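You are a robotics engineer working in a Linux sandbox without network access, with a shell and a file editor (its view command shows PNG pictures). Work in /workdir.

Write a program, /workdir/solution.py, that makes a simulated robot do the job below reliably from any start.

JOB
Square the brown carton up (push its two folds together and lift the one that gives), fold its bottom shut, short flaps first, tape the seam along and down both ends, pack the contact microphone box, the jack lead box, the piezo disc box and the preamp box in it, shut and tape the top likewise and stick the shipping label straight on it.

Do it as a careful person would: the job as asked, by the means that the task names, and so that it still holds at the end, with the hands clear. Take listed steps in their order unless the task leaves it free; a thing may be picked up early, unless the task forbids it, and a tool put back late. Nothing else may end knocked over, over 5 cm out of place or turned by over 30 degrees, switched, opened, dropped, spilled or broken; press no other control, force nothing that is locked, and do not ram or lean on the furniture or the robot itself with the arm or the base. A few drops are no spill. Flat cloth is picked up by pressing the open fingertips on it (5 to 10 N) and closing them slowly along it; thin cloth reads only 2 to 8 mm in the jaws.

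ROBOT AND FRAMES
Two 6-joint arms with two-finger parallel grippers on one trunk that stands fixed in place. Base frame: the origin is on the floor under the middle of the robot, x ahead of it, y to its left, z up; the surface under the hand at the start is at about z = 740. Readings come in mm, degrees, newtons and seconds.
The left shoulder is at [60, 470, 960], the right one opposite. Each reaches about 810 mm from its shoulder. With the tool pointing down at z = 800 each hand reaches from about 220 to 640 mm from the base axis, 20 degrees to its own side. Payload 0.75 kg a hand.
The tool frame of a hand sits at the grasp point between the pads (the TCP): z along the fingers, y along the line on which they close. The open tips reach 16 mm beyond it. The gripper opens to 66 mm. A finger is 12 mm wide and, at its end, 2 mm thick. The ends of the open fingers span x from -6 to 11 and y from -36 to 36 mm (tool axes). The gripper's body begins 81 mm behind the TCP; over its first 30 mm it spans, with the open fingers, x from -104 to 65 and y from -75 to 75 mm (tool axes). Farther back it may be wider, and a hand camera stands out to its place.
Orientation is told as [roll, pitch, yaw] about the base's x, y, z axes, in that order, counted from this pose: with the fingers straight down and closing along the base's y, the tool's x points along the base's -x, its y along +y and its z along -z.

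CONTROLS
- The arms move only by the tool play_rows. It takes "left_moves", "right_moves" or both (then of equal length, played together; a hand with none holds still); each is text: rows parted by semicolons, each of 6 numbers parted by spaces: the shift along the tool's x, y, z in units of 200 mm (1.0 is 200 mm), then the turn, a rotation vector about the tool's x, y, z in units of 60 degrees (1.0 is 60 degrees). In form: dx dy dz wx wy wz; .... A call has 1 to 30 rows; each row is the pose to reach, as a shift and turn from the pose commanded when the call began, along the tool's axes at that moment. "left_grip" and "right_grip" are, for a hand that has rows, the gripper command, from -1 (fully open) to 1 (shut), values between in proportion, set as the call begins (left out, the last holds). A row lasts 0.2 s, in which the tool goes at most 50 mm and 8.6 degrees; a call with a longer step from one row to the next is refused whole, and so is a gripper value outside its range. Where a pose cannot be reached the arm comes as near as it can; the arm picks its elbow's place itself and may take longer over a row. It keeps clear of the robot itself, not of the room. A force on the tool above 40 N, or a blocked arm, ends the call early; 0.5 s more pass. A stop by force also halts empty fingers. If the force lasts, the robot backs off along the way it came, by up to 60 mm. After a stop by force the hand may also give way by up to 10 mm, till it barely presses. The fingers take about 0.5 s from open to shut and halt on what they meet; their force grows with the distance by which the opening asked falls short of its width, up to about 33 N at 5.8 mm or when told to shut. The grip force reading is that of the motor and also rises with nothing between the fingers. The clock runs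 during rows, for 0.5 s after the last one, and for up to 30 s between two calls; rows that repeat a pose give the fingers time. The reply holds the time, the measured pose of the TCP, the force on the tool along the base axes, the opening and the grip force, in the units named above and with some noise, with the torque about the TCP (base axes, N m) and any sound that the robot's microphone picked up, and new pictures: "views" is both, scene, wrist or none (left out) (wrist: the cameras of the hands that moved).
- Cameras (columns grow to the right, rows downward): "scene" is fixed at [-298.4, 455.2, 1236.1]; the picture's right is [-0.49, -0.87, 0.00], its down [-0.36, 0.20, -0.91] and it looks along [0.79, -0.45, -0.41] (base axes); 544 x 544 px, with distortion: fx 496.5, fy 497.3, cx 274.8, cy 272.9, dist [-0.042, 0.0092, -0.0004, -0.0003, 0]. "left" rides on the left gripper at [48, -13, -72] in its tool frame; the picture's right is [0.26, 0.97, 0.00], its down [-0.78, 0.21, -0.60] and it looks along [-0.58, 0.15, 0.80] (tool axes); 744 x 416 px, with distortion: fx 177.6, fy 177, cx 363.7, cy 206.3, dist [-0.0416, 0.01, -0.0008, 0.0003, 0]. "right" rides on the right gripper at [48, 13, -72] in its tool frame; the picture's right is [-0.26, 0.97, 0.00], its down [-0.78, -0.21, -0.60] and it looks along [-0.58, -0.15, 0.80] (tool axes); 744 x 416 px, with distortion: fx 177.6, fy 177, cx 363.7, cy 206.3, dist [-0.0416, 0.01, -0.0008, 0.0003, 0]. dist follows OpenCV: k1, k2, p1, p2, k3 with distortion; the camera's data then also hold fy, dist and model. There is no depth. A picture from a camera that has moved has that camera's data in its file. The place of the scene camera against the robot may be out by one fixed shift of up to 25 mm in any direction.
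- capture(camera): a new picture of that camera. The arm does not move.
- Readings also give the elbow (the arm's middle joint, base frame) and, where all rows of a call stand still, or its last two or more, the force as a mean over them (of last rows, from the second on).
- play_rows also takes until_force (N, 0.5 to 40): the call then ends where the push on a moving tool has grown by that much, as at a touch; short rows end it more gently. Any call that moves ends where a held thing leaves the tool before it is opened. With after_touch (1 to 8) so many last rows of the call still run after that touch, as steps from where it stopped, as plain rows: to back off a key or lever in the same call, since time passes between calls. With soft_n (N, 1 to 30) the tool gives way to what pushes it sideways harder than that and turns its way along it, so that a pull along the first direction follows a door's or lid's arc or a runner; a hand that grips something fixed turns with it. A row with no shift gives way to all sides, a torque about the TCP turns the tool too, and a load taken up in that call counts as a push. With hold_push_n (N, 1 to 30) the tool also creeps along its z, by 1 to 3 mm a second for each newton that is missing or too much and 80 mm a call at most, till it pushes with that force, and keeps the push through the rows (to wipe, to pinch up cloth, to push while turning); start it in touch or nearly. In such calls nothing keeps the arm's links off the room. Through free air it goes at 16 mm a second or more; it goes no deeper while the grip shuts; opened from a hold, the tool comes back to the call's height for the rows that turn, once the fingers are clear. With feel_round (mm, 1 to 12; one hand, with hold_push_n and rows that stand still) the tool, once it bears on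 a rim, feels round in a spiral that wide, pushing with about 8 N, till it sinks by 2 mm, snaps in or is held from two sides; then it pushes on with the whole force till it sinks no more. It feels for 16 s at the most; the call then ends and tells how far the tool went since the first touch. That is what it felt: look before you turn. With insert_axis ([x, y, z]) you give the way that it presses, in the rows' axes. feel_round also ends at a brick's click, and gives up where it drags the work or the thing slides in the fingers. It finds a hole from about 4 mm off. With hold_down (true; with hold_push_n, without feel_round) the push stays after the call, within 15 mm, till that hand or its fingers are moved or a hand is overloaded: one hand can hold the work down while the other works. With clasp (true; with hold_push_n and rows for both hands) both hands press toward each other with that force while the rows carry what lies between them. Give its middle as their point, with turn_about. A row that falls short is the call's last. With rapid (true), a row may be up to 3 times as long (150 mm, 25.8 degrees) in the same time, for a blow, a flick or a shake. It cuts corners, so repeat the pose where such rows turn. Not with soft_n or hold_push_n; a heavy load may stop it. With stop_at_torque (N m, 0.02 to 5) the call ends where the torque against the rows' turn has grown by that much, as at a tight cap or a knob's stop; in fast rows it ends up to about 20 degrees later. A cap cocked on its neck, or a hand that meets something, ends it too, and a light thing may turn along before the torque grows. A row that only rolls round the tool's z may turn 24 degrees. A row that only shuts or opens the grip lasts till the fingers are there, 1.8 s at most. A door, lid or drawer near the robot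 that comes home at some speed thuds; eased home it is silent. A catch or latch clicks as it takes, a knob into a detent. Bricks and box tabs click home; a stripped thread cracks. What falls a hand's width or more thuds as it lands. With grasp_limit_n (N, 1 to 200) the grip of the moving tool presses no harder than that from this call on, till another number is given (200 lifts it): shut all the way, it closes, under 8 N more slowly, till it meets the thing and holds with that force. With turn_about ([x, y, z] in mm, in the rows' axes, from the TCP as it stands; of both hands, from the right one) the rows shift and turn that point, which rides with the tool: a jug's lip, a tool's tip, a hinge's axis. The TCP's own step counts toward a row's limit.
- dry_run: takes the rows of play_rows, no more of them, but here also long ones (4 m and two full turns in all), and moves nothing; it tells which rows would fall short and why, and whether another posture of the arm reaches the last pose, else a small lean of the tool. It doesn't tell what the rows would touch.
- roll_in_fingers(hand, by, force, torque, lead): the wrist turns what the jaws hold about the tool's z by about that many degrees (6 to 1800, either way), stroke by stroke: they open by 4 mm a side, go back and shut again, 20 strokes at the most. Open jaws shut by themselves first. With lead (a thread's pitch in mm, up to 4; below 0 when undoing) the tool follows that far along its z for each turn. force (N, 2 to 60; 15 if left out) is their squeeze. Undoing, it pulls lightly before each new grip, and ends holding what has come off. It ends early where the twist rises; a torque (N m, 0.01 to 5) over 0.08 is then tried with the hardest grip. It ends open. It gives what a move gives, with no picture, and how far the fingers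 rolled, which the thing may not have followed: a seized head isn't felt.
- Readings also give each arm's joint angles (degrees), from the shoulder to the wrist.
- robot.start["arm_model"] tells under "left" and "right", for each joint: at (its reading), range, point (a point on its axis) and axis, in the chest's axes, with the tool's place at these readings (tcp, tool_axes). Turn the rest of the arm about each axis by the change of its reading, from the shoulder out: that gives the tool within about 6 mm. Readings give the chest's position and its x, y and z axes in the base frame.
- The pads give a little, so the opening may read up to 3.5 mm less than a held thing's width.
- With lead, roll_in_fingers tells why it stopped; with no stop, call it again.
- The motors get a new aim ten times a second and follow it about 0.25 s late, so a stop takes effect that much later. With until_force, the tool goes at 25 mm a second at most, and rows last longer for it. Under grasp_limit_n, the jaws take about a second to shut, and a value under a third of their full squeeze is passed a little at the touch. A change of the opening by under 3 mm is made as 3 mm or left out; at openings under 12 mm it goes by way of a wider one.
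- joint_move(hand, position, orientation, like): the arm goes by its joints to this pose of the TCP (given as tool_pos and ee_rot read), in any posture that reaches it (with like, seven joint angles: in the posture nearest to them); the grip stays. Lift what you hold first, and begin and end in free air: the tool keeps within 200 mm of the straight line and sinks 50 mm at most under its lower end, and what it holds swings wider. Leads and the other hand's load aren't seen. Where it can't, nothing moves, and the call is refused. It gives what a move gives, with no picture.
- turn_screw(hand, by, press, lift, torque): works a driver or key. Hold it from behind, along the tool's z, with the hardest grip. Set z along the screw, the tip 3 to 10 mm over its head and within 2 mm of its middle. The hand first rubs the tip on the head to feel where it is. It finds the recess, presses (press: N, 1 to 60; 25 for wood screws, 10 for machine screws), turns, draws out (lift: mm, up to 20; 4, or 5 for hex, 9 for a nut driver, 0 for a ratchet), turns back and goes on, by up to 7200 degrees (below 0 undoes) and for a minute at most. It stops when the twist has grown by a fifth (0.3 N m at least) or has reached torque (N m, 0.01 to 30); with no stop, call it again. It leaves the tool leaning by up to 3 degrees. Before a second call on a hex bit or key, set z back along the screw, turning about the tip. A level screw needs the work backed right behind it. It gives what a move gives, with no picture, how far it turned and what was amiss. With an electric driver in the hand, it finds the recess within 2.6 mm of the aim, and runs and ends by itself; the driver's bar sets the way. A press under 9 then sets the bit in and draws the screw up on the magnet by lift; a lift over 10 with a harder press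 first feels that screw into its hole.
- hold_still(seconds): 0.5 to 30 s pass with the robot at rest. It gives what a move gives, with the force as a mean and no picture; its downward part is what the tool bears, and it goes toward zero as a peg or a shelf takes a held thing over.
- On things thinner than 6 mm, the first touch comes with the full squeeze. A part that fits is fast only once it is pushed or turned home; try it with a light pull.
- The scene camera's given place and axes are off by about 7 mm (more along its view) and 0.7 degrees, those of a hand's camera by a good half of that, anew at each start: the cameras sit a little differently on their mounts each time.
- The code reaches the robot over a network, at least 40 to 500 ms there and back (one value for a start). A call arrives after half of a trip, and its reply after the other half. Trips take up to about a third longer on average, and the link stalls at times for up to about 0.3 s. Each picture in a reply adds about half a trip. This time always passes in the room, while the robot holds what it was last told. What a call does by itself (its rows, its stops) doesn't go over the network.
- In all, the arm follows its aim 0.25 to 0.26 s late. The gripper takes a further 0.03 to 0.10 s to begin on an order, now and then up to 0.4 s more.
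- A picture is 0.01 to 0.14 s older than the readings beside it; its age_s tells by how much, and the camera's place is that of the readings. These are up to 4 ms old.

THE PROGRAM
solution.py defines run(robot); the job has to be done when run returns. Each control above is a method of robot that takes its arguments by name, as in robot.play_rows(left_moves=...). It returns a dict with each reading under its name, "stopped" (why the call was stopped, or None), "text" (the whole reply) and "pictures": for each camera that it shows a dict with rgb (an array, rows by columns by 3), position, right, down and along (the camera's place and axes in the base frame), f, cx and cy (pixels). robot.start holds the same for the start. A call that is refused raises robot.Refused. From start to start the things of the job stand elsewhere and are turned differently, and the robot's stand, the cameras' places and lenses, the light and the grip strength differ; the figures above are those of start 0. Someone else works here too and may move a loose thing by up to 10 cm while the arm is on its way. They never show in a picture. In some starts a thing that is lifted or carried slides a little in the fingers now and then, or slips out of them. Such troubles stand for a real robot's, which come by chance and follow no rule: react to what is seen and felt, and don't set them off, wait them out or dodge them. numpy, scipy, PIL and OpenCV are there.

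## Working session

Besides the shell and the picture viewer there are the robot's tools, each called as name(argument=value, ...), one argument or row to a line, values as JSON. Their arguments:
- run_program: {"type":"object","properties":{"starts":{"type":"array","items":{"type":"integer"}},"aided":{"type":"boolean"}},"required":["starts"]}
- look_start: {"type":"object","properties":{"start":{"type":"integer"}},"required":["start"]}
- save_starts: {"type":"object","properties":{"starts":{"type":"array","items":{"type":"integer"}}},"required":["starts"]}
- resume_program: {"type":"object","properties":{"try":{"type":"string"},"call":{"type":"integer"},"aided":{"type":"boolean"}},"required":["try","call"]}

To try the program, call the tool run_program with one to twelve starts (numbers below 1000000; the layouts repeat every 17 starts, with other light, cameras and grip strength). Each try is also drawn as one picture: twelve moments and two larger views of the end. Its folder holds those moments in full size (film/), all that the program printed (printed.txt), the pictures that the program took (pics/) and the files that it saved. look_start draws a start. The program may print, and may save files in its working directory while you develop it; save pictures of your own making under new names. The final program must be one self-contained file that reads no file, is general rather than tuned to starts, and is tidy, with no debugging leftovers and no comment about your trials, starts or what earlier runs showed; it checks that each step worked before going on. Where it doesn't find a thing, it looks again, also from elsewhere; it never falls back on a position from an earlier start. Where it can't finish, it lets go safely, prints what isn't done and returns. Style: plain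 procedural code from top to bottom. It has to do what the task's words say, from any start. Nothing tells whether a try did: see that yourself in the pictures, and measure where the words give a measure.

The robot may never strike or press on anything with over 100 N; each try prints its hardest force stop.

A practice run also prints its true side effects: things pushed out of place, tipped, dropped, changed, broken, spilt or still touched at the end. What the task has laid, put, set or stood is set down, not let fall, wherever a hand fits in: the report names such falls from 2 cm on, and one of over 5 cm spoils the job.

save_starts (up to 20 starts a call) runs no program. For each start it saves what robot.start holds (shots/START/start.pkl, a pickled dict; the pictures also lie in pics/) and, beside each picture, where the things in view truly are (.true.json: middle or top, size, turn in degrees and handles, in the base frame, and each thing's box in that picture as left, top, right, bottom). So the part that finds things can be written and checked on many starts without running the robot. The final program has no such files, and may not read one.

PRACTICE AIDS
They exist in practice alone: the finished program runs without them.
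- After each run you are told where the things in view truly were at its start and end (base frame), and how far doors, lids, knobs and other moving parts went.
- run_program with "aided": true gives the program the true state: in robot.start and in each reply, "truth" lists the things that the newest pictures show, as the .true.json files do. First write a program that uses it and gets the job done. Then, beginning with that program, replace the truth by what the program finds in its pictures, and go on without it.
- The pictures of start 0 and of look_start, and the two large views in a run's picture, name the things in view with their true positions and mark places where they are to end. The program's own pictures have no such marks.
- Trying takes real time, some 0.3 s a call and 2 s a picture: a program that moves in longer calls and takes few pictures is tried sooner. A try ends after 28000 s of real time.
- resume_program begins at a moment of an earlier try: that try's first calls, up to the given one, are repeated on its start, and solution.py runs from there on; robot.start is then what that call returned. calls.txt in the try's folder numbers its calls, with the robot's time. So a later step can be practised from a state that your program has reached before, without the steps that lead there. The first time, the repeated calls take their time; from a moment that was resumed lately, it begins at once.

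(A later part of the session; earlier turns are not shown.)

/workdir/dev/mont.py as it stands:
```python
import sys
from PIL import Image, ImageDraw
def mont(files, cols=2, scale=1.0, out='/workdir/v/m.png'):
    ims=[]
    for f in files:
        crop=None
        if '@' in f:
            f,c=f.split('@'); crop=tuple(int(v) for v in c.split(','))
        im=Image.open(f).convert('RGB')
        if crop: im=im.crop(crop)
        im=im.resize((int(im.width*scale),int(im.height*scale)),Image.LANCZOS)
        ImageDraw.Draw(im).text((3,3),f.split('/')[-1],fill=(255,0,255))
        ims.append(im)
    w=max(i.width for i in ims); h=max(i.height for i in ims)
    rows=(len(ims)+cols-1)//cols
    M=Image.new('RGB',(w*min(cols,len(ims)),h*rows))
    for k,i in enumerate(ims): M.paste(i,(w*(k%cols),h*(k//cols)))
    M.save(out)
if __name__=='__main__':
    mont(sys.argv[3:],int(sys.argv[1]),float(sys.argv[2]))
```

```bash
cd /workdir; python3 dev/mont.py 2 1.0 runs/074_start0/see_007_lab.jpg@120,0,1300,416 runs/074_start0/ends.jpg@720,0,1440,240 runs/074_start0/film.png@0,0,1280,600
```

```text
(no output)
```

View /workdir/v/m.png

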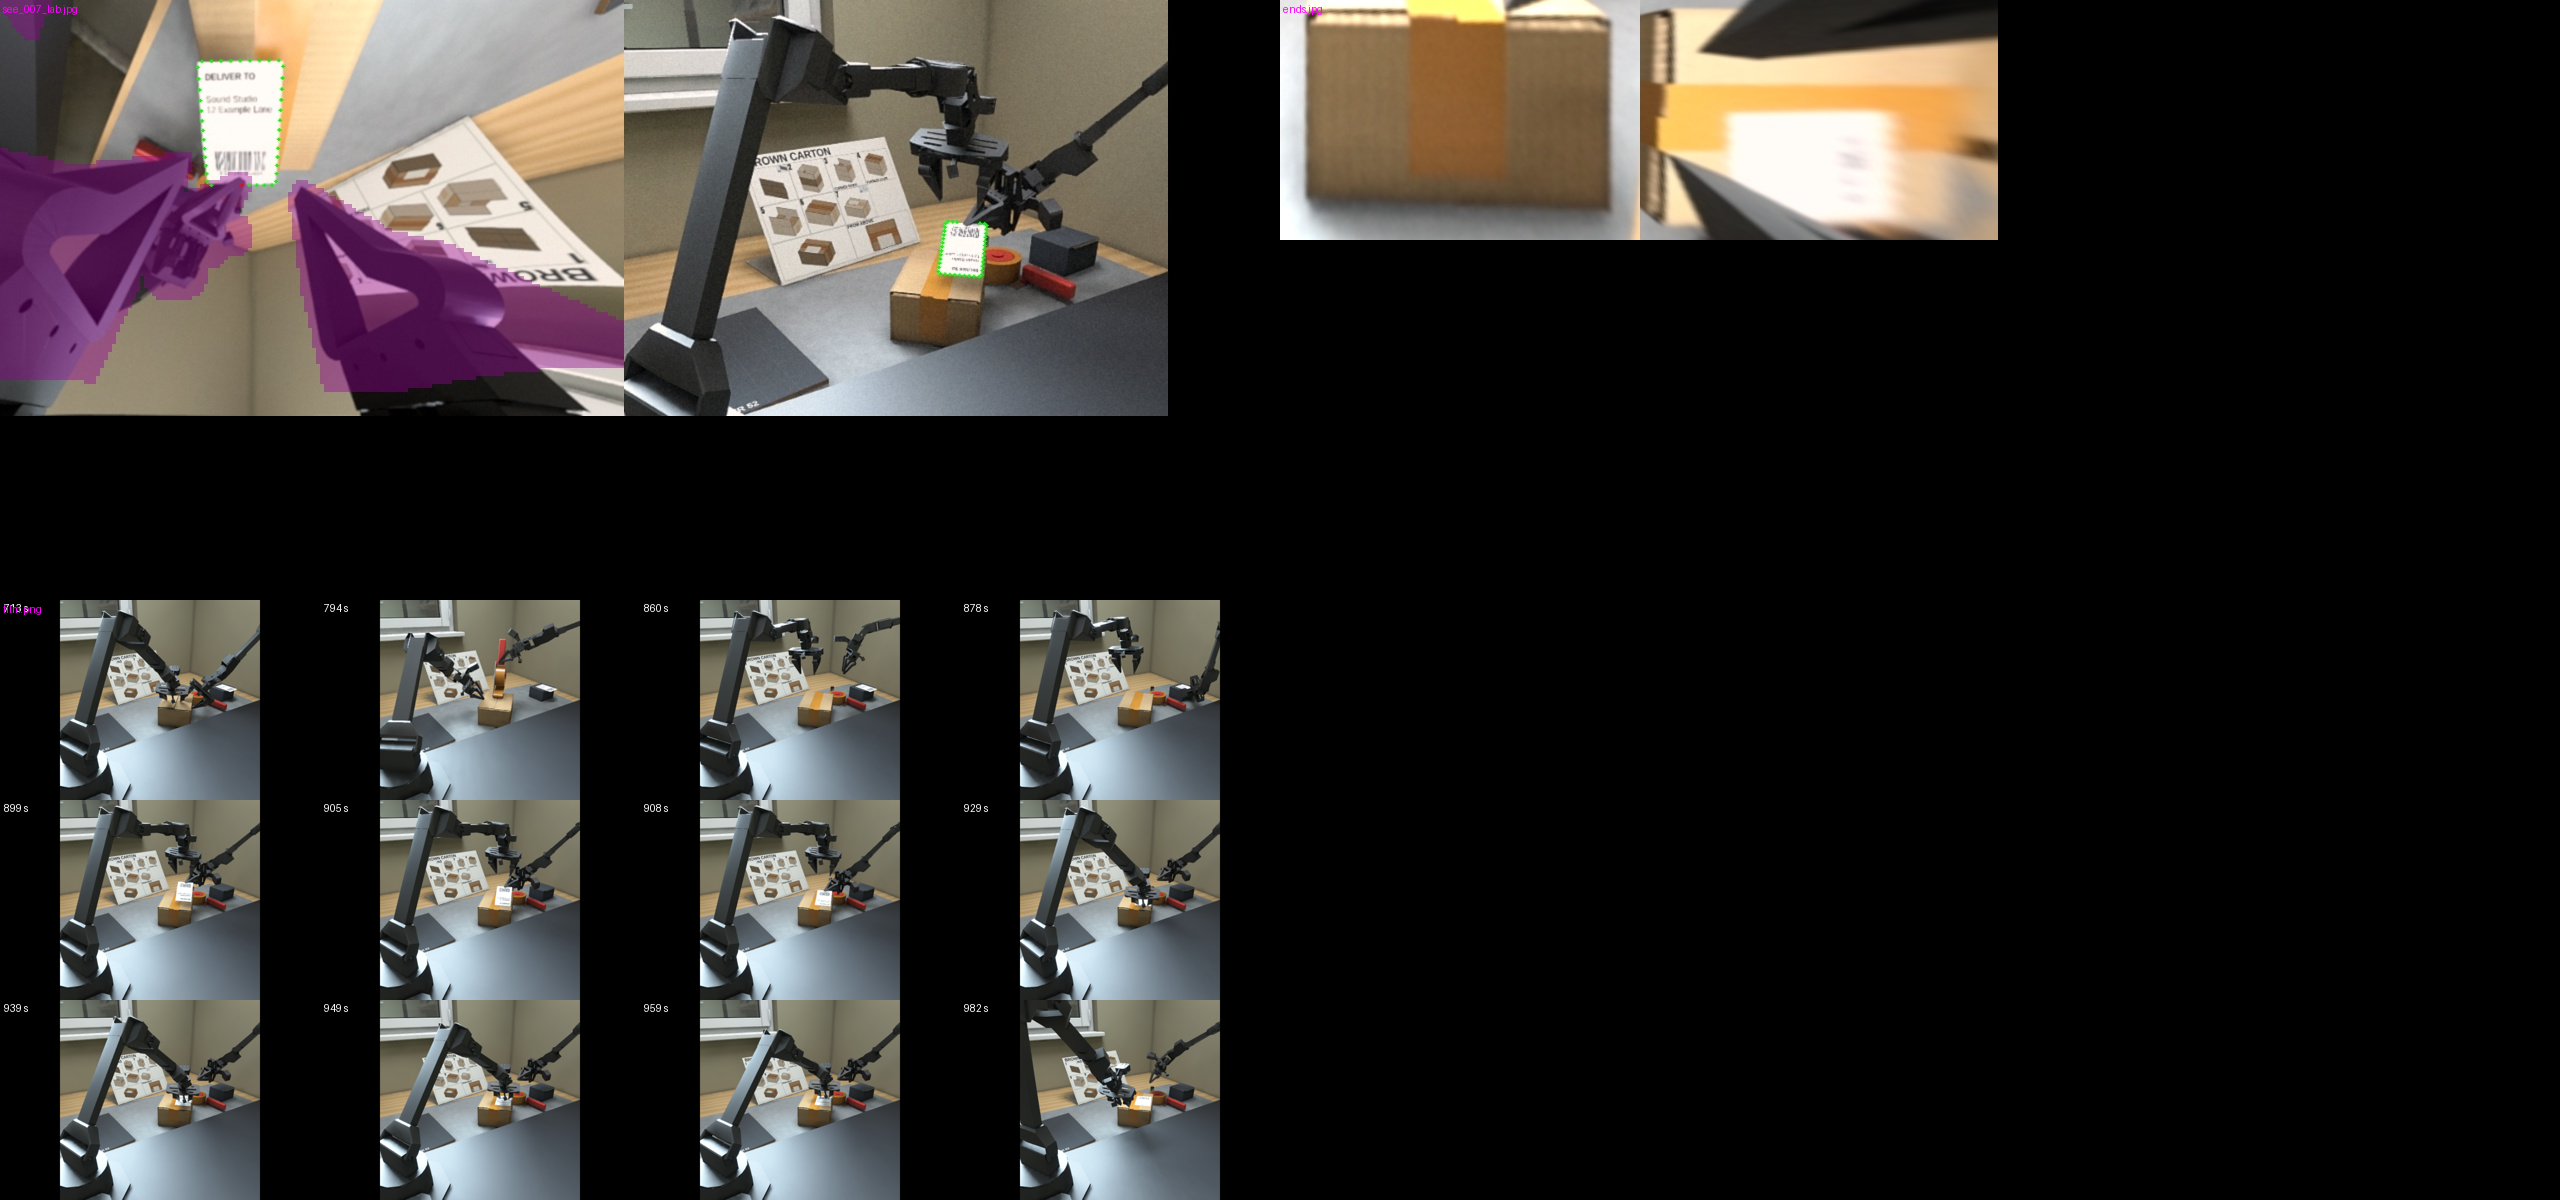

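```bash
cd /workdir && wc -l src/* && cat mk.sh && cat src/1base.py src/2arm.py
```

```text
  122 src/1base.py
  239 src/2arm.py
   94 src/3shapes.py
  152 src/4route.py
  224 src/5see.py
  136 src/6find.py
  209 src/7carton.py
  114 src/8tape.py
  168 src/90pack.py
   88 src/91label.py
  177 src/dbg.py
 1723 total
#!/bin/bash
# dev build: ./mk.sh [extra dev files]; the numbered src files, dbg.py, then the extras
cd /workdir/src && cat [1-9]*.py dbg.py $(for f in "$@"; do echo ../dev/$f; done) > ../solution.py && python3 -m py_compile ../solution.py
"""Square up, tape, pack, shut and label the brown carton with two arms.

Lengths are in mm, angles in degrees and forces in N, in the robot's base frame. A pose is (position, axes).
"""
import re

import cv2
import numpy as np
from scipy.spatial import ConvexHull
from scipy.spatial.transform import Rotation, Slerp

HANDS = ("left", "right")
SIDE = {"left": 1.0, "right": -1.0}
TABLE = 740.0
S = {}
WORLD = {}


class Failed(Exception):
    """A step did not work."""


# ---------------------------------------------------------------- geometry

def V(*a):
    return np.array(a, float)


EX, EY, EZ = np.eye(3)
ZERO = np.zeros(3)


def sind(a):
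    return np.sin(np.radians(a))


def cosd(a):
    return np.cos(np.radians(a))


def norm(v):
    return float(np.linalg.norm(v))


def unit(v):
    return v / norm(v)


def wrap(a, period=360):
    return (a + period / 2) % period - period / 2


def heading(a):
    return V(cosd(a), sind(a), 0)


def bearing(v):
    return np.degrees(np.arctan2(v[1], v[0]))


def level(p, z=0.0):
    return V(p[0], p[1], z)


def spin(vector):
    return Rotation.from_rotvec(vector, degrees=True).as_matrix()


def about_z(a):
    c, s = cosd(a), sind(a)
    return np.array([[c, -s, 0], [s, c, 0], [0, 0, 1]])


def about_y(a):
    c, s = cosd(a), sind(a)
    return np.array([[c, 0, s], [0, 1, 0], [-s, 0, c]])


def frame(z, x_hint):
    z = unit(z)
    x = unit(x_hint - z * (x_hint @ z))
    return np.column_stack([x, np.cross(z, x), z])


def angle_between(A, B):
    return np.degrees(np.arccos(np.clip((np.trace(A.T @ B) - 1) / 2, -1, 1)))


def shifted(pose, by):
    return pose[0] + by, pose[1]


def tip(p, R):
    """The tool pose that puts the fingertips at p."""
    return p - 16 * R[:, 2], R


def between(keys, n):
    """n even steps from each row of keys to the next."""
    keys = np.array(keys, float)
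    return [a + (b - a) * t for a, b in zip(keys, keys[1:]) for t in np.arange(1, n + 1) / n]


def steps(a, b, mm, deg):
    return max(1, int(np.ceil(max(norm(b[0] - a[0]) / mm, angle_between(a[1], b[1]) / deg))))


def line(a, b, shares):
    turns = Slerp([0, 1], Rotation.from_matrix([a[1], b[1]]))(shares).as_matrix()
    return [(a[0] + (b[0] - a[0]) * t, R) for t, R in zip(shares, turns)]


def evenly(n):
    return np.arange(1, n + 1) / n


def eased(n):
    """Shares of a way of n steps, with a gentle start and end."""
    speeds = np.r_[0.4, np.ones(max(n - 1, 1)), 0.5, 0.2]
    return np.minimum(np.cumsum(speeds) / speeds.sum(), 1)


# ---------------------------------------------------------------- the arms

UPPER, FORE, HAND, BEND = 305.9, 300.0, 199.8, 11.31
LIMITS = np.array([[-170, 170], [-100, 68], [18, 174], [-170, 170], [-101, 122], [-169, 169]])
FRICTION = V(0.15, 0.34, 0.35, 0.17, 0.08, 0.18)
FRICTION_PER_NM = V(0, 0.06, 0, 0, 0.65, 0)
SAG_PER_NM = V(0, 0.168, 0.11, 0.62, 0.3, 0)
STIFFNESS = V(1.25, 4.0, 3.4, 1.3, 1.0, 0.3)
DOWNWARD = np.diag([-1.0, 1.0, -1.0])


def shoulder(h):
    return V(60, 470 * SIDE[h], 960)


def chain(h, q):
    """Elbow, wrist, TCP and tool axes for six joint angles."""
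    s = -SIDE[h]
    A = about_z(s * q[0])
    elbow = shoulder(h) + UPPER * A @ V(sind(q[1] + BEND), 0, cosd(q[1] + BEND))
    B = A @ about_y(q[1] + q[2])
    wrist = elbow + FORE * B[:, 2]
    R = B @ about_z(s * q[3]) @ about_y(q[4]) @ about_z(s * q[5])
    return elbow, wrist, wrist + HAND * R[:, 2], R


def fk(h, q):
    return chain(h, q)[2:]


def allowed(h, q):
    motors = q - S["offset"][h]
    return bool(np.all(motors > LIMITS[:, 0]) and np.all(motors < LIMITS[:, 1]))


def branches(h, pose):
    """The joint angles for a pose with the wrist bent either way; none if it is out of reach."""
    p, R = pose
    w, s = p - HAND * R[:, 2] - shoulder(h), -SIDE[h]
    c = (w @ w - UPPER ** 2 - FORE ** 2) / (2 * UPPER * FORE)
    if abs(c) > 1:
        return []
    e = np.degrees(np.arccos(c))
    a = bearing((w[2], norm(w[:2]))) - bearing((UPPER + FORE * c, FORE * sind(e)))
    M = (about_z(bearing(w)) @ about_y(a + e)).T @ R
    q = V(s * bearing(w), a - BEND, e + BEND, s * bearing(M[:, 2]),
          np.degrees(np.arccos(np.clip(M[2, 2], -1, 1))), s * bearing((-M[2, 0], M[2, 1])))
    return [q, wrap(q * V(1, 1, 1, 1, -1, 1) + V(0, 0, 0, 180, 0, 180))]


def ik(h, pose, near):
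    """The allowed joint angles for a pose that lie next to `near`, or None."""
    q = min((near + wrap(b - near) for b in branches(h, pose)), key=lambda b: np.abs(b - near).sum(), default=None)
    return q if q is not None and allowed(h, q) else None


def follow(h, path, q):
    """Joint angles along a path of poses, from q on; None if the arm cannot follow it."""
    plan = []
    for pose in path:
        q = ik(h, pose, q)
        if q is None:
            return None
        plan.append(q)
    return plan


def trace(h, poses):
    """Joint angles along straight moves through the poses, in the handiest posture that serves them all, or None."""
    path = poses[:1] + [pose for a, b in zip(poses, poses[1:]) for pose in line(a, b, evenly(steps(a, b, 25, 8)))]
    plans = filter(None, [follow(h, path, q) for q in branches(h, poses[0])])
    return min(plans, key=lambda plan: np.abs(plan[0] - S["q"][h]).sum() + 2 * abs(plan[0][3]), default=None)


def posture(h, poses):
    return (trace(h, poses) or [None])[0]


def lead(h, q):
    """By how much the command has to run ahead of the soft joints, for friction, weight, load and push."""
    def work(angles):
        elbow, wrist, p, R = chain(h, angles)
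        weight = 9.1 * elbow[2] + 11 * wrist[2] + 7.4 * R[2] @ V(-12, 0, 85)
        load, middle = S["load"][h]
        return V(weight, load * (p + R @ middle)[2] + S["push"][h] @ (p + R @ S["contact"][h]))

    own, outer = (np.array([work(q + d) for d in np.eye(6) * 0.01]) - work(q)).T / 1000 / np.radians(0.01)
    friction = FRICTION + FRICTION_PER_NM * np.abs(own)
    return friction * S["way"][h] + SAG_PER_NM * own + outer / STIFFNESS + S["trim"][h]


def motors(h):
    return np.array(S["last"][h + "_joint angles"], float)[[0, 1, 3, 4, 5, 6]]


def reading(h):
    turns = Rotation.from_euler("xyz", S["last"][h + "_ee_rot"], degrees=True)
    return np.array(S["last"][h + "_tool_pos"], float), turns.as_matrix() @ DOWNWARD


def where(h):
    """The tool's pose, corrected by the calibrated joint offsets."""
    return fk(h, motors(h) + S["offset"][h])


def aim(h):
    return fk(h, S["q"][h])


def opening(h):
    return S["last"][h + "_grip_width"]


def resync(h):
    """Take the measured pose as the commanded one, as the robot does after a stop."""
    S["command"][h], S["q"][h] = reading(h), motors(h) + S["offset"][h]
    S["way"][h], S["trim"][h], S["push"][h] = np.zeros(6), np.zeros(6), ZERO
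    S["anchored"][h] = False


def anchor(h):
    """In free air: command the pose outright, so that the relative rows start from a known one."""
    resync(h)
    try:
        S["last"] = S["robot"].joint_move(hand=h, position=list(S["last"][h + "_tool_pos"]),
                                          orientation=list(S["last"][h + "_ee_rot"]),
                                          like=list(S["last"][h + "_joint angles"]))
        S["anchored"][h] = True
    except S["robot"].Refused:
        pass


def begin(robot):
    S.clear()
    WORLD.clear()
    S.update(robot=robot, last=robot.start, heard="", command={}, q={}, way={}, trim={}, push={}, anchored={},
             seat={}, cast={}, props=[], contact={}, load={}, held={}, grasp={},
             offset={h: np.zeros(6) for h in HANDS}, mount={c: np.zeros(6) for c in HANDS + ("scene",)})
    for h in HANDS:
        empty(h)
        resync(h)


def drive(plans, grips=None, push=None, pace=48, **options):
    """Play plans of joint angles (equal in length), with friction, load and the pushes wanted at each step fed forward.

    A stretched arm goes slowly, since its friction then reads as a great force. Tells whether the plans ran to their end.
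    """
    poses, parts = {h: [S["command"][h]] for h in plans}, 1
    for h, plan in plans.items():
        angles = np.array([S["q"][h], *plan])
        for q, forces in zip(plan, push or [S["push"]] * len(plan)):
            S["way"][h] = np.clip(S["way"][h] + (q - S["q"][h]) / 0.15, -1, 1)
            S["q"][h], S["push"][h] = q, forces[h]
            poses[h].append(fk(h, q - S["offset"][h] + lead(h, q)))
        slow = np.abs(np.diff(angles[:, 1:3], axis=0)).max(axis=1) / np.interp(angles[1:, 2], (52, 100), (1, 8.1))
        parts = np.maximum(parts, np.maximum(np.ceil(slow), [steps(a, b, pace, 8.3) for a, b in zip(poses[h], poses[h][1:])])).astype(int)
    rows = {h: [row for a, b, n in zip(path, path[1:], parts) for row in line(a, b, evenly(n))]
            for h, path in poses.items()}
    options.update({h + "_grip": float(np.clip(1 - width / 33, -1, 1)) for h, width in (grips or {}).items()})
    return send(rows, options)


def send(rows, options):
    """Send the commanded poses in calls of up to 30 rows, and go on where a flap's sliding off a pad has ended a call."""
    count = len(next(iter(rows.values())))
    for part in np.array_split(np.arange(count), np.ceil(count / 30)):
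        for h in rows:
            p0, R0 = S["command"][h]
            moves = [np.r_[R0.T @ (p - p0) / 200, Rotation.from_matrix(R0.T @ R).as_rotvec(degrees=True) / 60]
                     for p, R in rows[h][part[0]:part[-1] + 1]]
            options[h + "_moves"] = ";".join(" ".join("%.5f" % v for v in move) for move in moves)
            S["command"][h] = rows[h][part[-1]]
        reply = S["last"] = S["robot"].play_rows(**options)
        S["heard"] += " ".join(text for text in reply["text"].splitlines() if text.startswith("heard"))
        after_call(rows)  #dbg
        slid = re.search(r"row (\d+) \((\w+) hand\): the held thing left", reply["text"])
        if slid and not len(S["held"][slid[2]]):
            at = part[int(slid[1]) - 1]
            S["command"].update({h: reading(h) for h in rows})
            n = max(steps(reading(h), rows[h][at], 15, 4) for h in rows)
            return send({h: line(reading(h), rows[h][at], evenly(n)) + rows[h][at + 1:] for h in rows}, options)
        if reply["stopped"] or "measured one" in reply["text"]:
            for h in rows:
                resync(h)
            return False
    return True


def play(paths, grips=None, **options):
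    """Run paths of tool poses, equal in length."""
    plans = {h: follow(h, path, S["q"][h]) for h, path in paths.items()}
    for h, plan in plans.items():
        if plan is None:
            raise Failed("the %s arm cannot reach %s" % (h, np.round(paths[h][-1][0])))
    return drive(plans, grips, pace=30, **options)


def go(goals, mm=20, grips=None, **options):
    """Straight moves of one or both hands, by about so many mm a row."""
    shares = eased(max(steps(aim(h), goal, mm, 6) for h, goal in goals.items()))
    return play({h: line(aim(h), goal, shares) for h, goal in goals.items()}, grips, **options)


def stay(hands, rows=3, grips=None, **options):
    return drive({h: [S["q"][h]] * rows for h in hands}, grips, **options)


def grip(hands, width, rows=3, **options):
    return stay(hands, rows, {h: width for h in hands}, **options)


def settle(hands, within=1.5):
    """In free air: trim the commands till the tools stand where they were aimed."""
    for _ in range(3):
        off = [h for h in hands if norm(where(h)[0] - aim(h)[0]) > within]
        if not off:
            break
        for h in off:
            error = np.clip(S["q"][h] - S["offset"][h] - motors(h), -2, 2)
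            S["trim"][h] = S["trim"][h] + 0.8 * error
            S["way"][h] = np.where(error * S["way"][h] < -0.15, 0, S["way"][h])
        stay(off, 2)


def correct(h, normal):
    """In contact: trim the command by the error that is left, but for its part along the normal."""
    p, R = aim(h)
    q = ik(h, (p + normal * (normal @ (touch_point(h) - p - R @ S["contact"][h])), R), S["q"][h])
    if q is not None:
        S["trim"][h] = S["trim"][h] + 0.7 * np.clip(q - S["offset"][h] - motors(h), -3, 3)


def touch_point(h):
    """Where the fingertips are, or the working end of what they hold."""
    p, R = where(h)
    return p + R @ S["contact"][h]
```

```bash
cd /workdir && cat src/3shapes.py src/4route.py
```

```text
# ---------------------------------------------------------------- shapes of things

def solid(corners):
    """A convex body: its faces' planes, which of them are broad enough to show, and points along its edges."""
    corners = np.array(corners, float)
    hull, marks = ConvexHull(corners), []
    faces, numbers = np.unique(hull.equations.round(5), axis=0, return_inverse=True)
    for a, triangle, neighbours in zip(numbers.ravel(), hull.simplices, hull.neighbors):
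        for k, b in enumerate(numbers.ravel()[neighbours]):
            start, end = corners[np.delete(triangle, k)]
            if a < b and norm(end - start) > 5:
                shares = np.linspace(0, 1, 2 * int(norm(end - start) // 9 + 1) + 1)[1::2]
                marks += [(start + t * (end - start), unit(end - start), (a, b)) for t in shares]
    points, ways, pairs = map(np.array, zip(*marks))
    depths = np.ptp(corners @ faces[:, :3].T, axis=0)
    return dict(normals=faces[:, :3], reach=-faces[:, 3], broad=(depths < 4) | (depths.min() > 4),
                points=points, ways=ways, faces=pairs)


def block(x, y, z):
    return solid([(a * x, b * y, c * z) for a in (-0.5, 0.5) for b in (-0.5, 0.5) for c in (-0.5, 0.5)])


def drum(radius, height):
    return solid([radius * heading(a) + b * height * EZ for a in range(0, 360, 15) for b in (-0.5, 0.5)])


LONG, SHORT, DEEP, FLAP, CARD = 210.0, 150.0, 96.0, 76.0, 3.5
WALLS = (block(LONG, CARD, DEEP), block(SHORT, CARD, DEEP - 8))
FLAPS = (block(LONG - 4, CARD, FLAP), block(SHORT - 4, CARD, FLAP))
BOXES = {"contact microphone box": (78, 52, 36), "jack lead box": (84, 50, 32),
         "piezo disc box": (62, 48, 28), "preamp box": (66, 46, 34)}
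BOX_SHAPES = {name: block(*size) for name, size in BOXES.items()}
ROLL, HANDLE, ROLLER = drum(54.5, 48), block(128, 22, 30), V(186.5, -33, 0)
LABEL = block(114, 76, 0.2)
LEAFLET = solid([(x, y, z) for x, z in ((235, 0), (400, 270), (560, 270), (560, 0)) for y in (-250, 230)])
FINGER = [solid([(x, y, z) for xs, ys, z in ends for x in xs for y in ys]) for ends in (
    (((-2, 9), (0, 2), 16), ((-20, 20), (3, 22), -35)), (((-20, 26), (3, 26), -40), ((-24, 34), (4, 28), -66)))]


def finger_parts(pose, width):
    p, R = pose
    return [(shape, p + s * width / 2 * R[:, 1], R * V(1, s, 1)) for s in (-1, 1) for shape in FINGER]


def carton_parts(c):
    """The carton's panels. Its sides count back, left, front, right; flaps are shut at 90 and open at 0."""
    R = about_z(c["phi"]) @ spin(EX * (c["tilt"] - 90))
    z = c["z"] if c["tilt"] else TABLE + CARD + SHORT / 2 * sind(c["theta"])
    middle, a, b = V(c["x"], c["y"], z), LONG / 2 * EX, SHORT / 2 * heading(c["theta"])
    parts = []
    for i, (to_wall, along) in enumerate(((-b, a), (a, b), (b, -a), (-a, -b))):
        along = unit(along)
        out = np.cross(along, EZ)
        wall = to_wall + CARD / 2 * out
        parts.append((WALLS[i % 2], middle + R @ wall, R @ np.column_stack([along, -out, EZ])))
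        for up, angle in ((EZ, c["upper%d" % i]), (-EZ, c["lower"] + c["sway"] * (1, 0, -1, 0)[i])):
            way = up * cosd(angle) - out * sind(angle)
            hinge = wall + up * (DEEP / 2 - 4 * (i % 2))
            parts.append((FLAPS[i % 2], middle + R @ (hinge + FLAP / 2 * way),
                          R @ np.column_stack([along, np.cross(way, along), way])))
    return parts


def pose_of(thing):
    p, R = thing.get("base", (ZERO, np.eye(3)))
    return p + R @ V(thing["x"], thing["y"], thing["z"]), R @ about_z(thing["phi"]) @ spin(V(thing["roll"], thing["pitch"], 0))


def parts_of(name, thing):
    """The solids that make up a thing, each as (shape, position, axes)."""
    if name == "carton":
        return carton_parts(thing)
    p, R = pose_of(thing)
    if name == "gun":
        return [(ROLL, p + R @ V(81, 27, 0), R), (HANDLE, p + R @ V(-44, 0, 0), R)]
    return [(LABEL if name == "label" else BOX_SHAPES[name], p, R)]


def planes(parts):
    """The faces of all the parts as normals and offsets, and where each part's faces begin."""
    normals = [shape["normals"] @ R.T for shape, p, R in parts]
    offsets = [shape["reach"] + n @ p for (shape, p, R), n in zip(parts, normals)]
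    return np.vstack(normals), np.concatenate(offsets), np.cumsum([0] + [len(n) for n in normals[:-1]])


def edge_points(parts):
    return np.vstack([p + shape["points"] @ R.T for shape, p, R in parts])


def distance_between(ours, theirs):
    return min(gaps(np.c_[edge_points(a), edge_points(a)[:, 0] * 0], planes(b)).min() for a, b in ((ours, theirs), (theirs, ours)))


# ---------------------------------------------------------------- moves through free air

FINGER_BALLS = V((3, 2, 12, 6), (2, 6, -2, 9), (0, 11, -20, 14), (-6, 15, -48, 16), (18, 15, -52, 16), (2, 14, -70, 18))
HAND_BALLS = V(*[(0, y, -96, 26) for y in (-56, -28, 0, 28, 56)], (-83, 0, -104, 32), (-45, 0, -110, 20),
               (30, 0, -100, 20), (0, 0, -135, 38), (0, 0, -170, 36), (0, 0, -200, 40))
FIXTURES = [(block(3000, 3000, 100), V(0, 0, TABLE - 50), np.eye(3)), (block(550, 1400, 200), V(-100, 0, 738), np.eye(3)),
            (drum(85, 250), V(60, 470, 920), np.eye(3)), (drum(85, 250), V(60, -470, 920), np.eye(3))]
CLEARANCE = 18


def camera_place(h):
    return V(48, -13 * SIDE[h], -72)


def balls(h, q, width=None):
    """Balls (x, y, z, radius) that cover a hand, what it holds and its arm."""
    elbow, wrist, p, R = chain(h, q)
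    finger = FINGER_BALLS + V(0, (opening(h) if width is None else width) / 2, 0, 0)
    hand = np.vstack([finger, finger * V(1, -1, 1, 1), HAND_BALLS, np.r_[camera_place(h), 22], S["held"][h]])
    arm = between([wrist, elbow, shoulder(h)], 6)[:8]
    return np.vstack([np.c_[p + hand[:, :3] @ R.T, hand[:, 3]], np.c_[arm, np.full(len(arm), 42)]])


def obstacles(props=True):
    parts = FIXTURES + S["props"] * props
    return planes(parts + [part for name in WORLD for part in parts_of(name, WORLD[name])])


def gaps(ours, solids):
    """The distance from a set of balls to each of the solids."""
    normals, offsets, firsts = solids
    return (np.maximum.reduceat(ours[:, :3] @ normals.T - offsets, firsts, axis=1) - ours[:, 3:]).min(axis=0)


def apart(ours, theirs):
    return (np.linalg.norm(ours[:, None, :3] - theirs[:, :3], axis=2) - ours[:, 3:] - theirs[:, 3]).min()


def other(h):
    return HANDS[h == "left"]


def joint_steps(h, a, b):
    poses = [fk(h, a + (b - a) * t) for t in np.linspace(0, 1, 9)]
    pace = 0.7 if len(S["held"][h]) else 1
    return int(max(np.abs(b - a).max() / 8, *(steps(u, v, 36 / 8, 7 / 8) for u, v in zip(poses, poses[1:]))) / pace) + 1


def route(h, goal, width, beside):
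    """Joint angles along a free way to the goal, while the other arm stands at `beside`; None if there is none."""
    solids, theirs, start = obstacles(), balls(other(h), beside), S["q"][h]

    def room(q):
        ours = balls(h, q, width)
        return np.r_[gaps(ours, solids), apart(ours, theirs) - 10]

    if room(goal)[-1] < 0:
        return None
    need = np.minimum(np.minimum(room(start), room(goal)), CLEARANCE) - 2
    chance = np.random.default_rng(0)
    for attempt in range(400):
        stops = [start, goal]
        if attempt:
            size = 30 + min(attempt, 200)
            stops[1:1] = [ik(h, shifted(fk(h, q), size * (0.6 * chance.normal(size=3) + V(-0.2, 0.3 * SIDE[h], 1))), q) for q in stops]
            if any(q is None or q[2] < min(start[2], goal[2], 45) for q in stops):
                continue
            stops[1:3] = [q + chance.normal(size=6) * attempt / 12 for q in stops[1:3]]
        plan = [a + (b - a) * t for a, b in zip(stops, stops[1:]) for t in eased(joint_steps(h, a, b))]
        if all(allowed(h, q) and np.all(room(q) >= need) for q in plan):
            return plan
    return None


def schedule(goals, widths):
    """Plans that bring the arms to their goals, together or else one after the other; None if there are none."""
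    if len(goals) == 2:
        plans = {h: route(h, goals[h], widths[h], goals[other(h)]) for h in HANDS}
        if all(plans.values()):
            n = max(map(len, plans.values()))
            plans = {h: [S["q"][h]] + plan + plan[-1:] * (n - len(plan)) for h, plan in plans.items()}
            room = [apart(*(balls(h, plans[h][i], widths[h]) for h in HANDS)) for i in range(n + 1)]
            if min(room) >= min(room[0], room[-1], 2 * CLEARANCE) - 2:
                return [{h: plan[1:] for h, plan in plans.items()}]
    for order in (list(goals), list(goals)[::-1]):
        besides = (S["q"][other(order[0])], goals[order[0]])
        turns = [{h: route(h, goals[h], widths[h], beside)} for h, beside in zip(order, besides)]
        if all(plan for plans in turns for plan in plans.values()):
            return turns
    return None


def swing(goals, grips=None):
    """Take one or both arms through free air to the given joint angles."""
    grips = grips or {}
    if any(q is None for q in goals.values()):
        raise Failed("an arm has no posture for the next step")
    widths = {h: max(opening(h), grips.get(h, 0)) for h in HANDS}
    for attempt in range(3):
        for h in goals:
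            if not S["anchored"][h]:
                anchor(h)
            S["trim"][h], S["push"][h] = np.zeros(6), ZERO
        turns = schedule(goals, widths)
        for h in HANDS:
            if turns is None and len(goals) == 2:
                for plans in schedule({h: parked(h)}, widths) or []:
                    drive(plans)
                turns = schedule(goals, widths)
        if turns is None:
            raise Failed("there is no free way for the arms")
        if all(drive(plans, {h: grips[h] for h in plans if h in grips}) for plans in turns):
            return
    raise Failed("an arm is stopped on its way")


def reach(paths, grips=None):
    """Swing to the first pose of each path, in a posture that serves the whole path."""
    swing({h: posture(h, path) for h, path in paths.items()}, grips)


def viewpoint(h, beside, target, distance, azimuth=0, elevation=70, roll=0):
    """Joint angles for a look at the target, from as near the wanted direction as the arm can get.

    The azimuth counts from the arm's shoulder toward the far side of the table. The other arm stands at `beside`.
    """
    home, solids, theirs = bearing(shoulder(h) - target), obstacles(), balls(other(h), beside, 66)
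    for lower, share, more in ((a, b, c) for b in (1, 0.5, 0) for c in (0, 50, 100) for a in range(0, 36, 5)):
        up = elevation - lower
        away = heading(home - SIDE[h] * azimuth * share) * cosd(up) + EZ * sind(up)
        R = frame(-away, heading(home) - 0.5 * EZ) @ about_z(roll * SIDE[h] * share) @ frame(V(-0.22, 0.06 * SIDE[h], 1), EX).T
        q = posture(h, [(target + (distance + more) * away - R @ camera_place(h), R)])
        if q is not None and q[2] > 35:
            ours = balls(h, q, 66)
            if gaps(ours, solids).min() > CLEARANCE and apart(ours, theirs) > 50:
                return q
    return None


def turn_to(views):
    """Bring the hands' cameras to their views, each given by the arguments of viewpoint."""
    goals = {}
    for h, view in views.items():
        q = viewpoint(h, goals.get(other(h), parked(other(h)) if other(h) in views else S["q"][other(h)]), *view)
        goals[h] = parked(h) if q is None else q
    swing(goals)


def parked(h):
    return branches(h, (V(340, 330 * SIDE[h], 1000), frame(-EZ, -EX)))[0]
```

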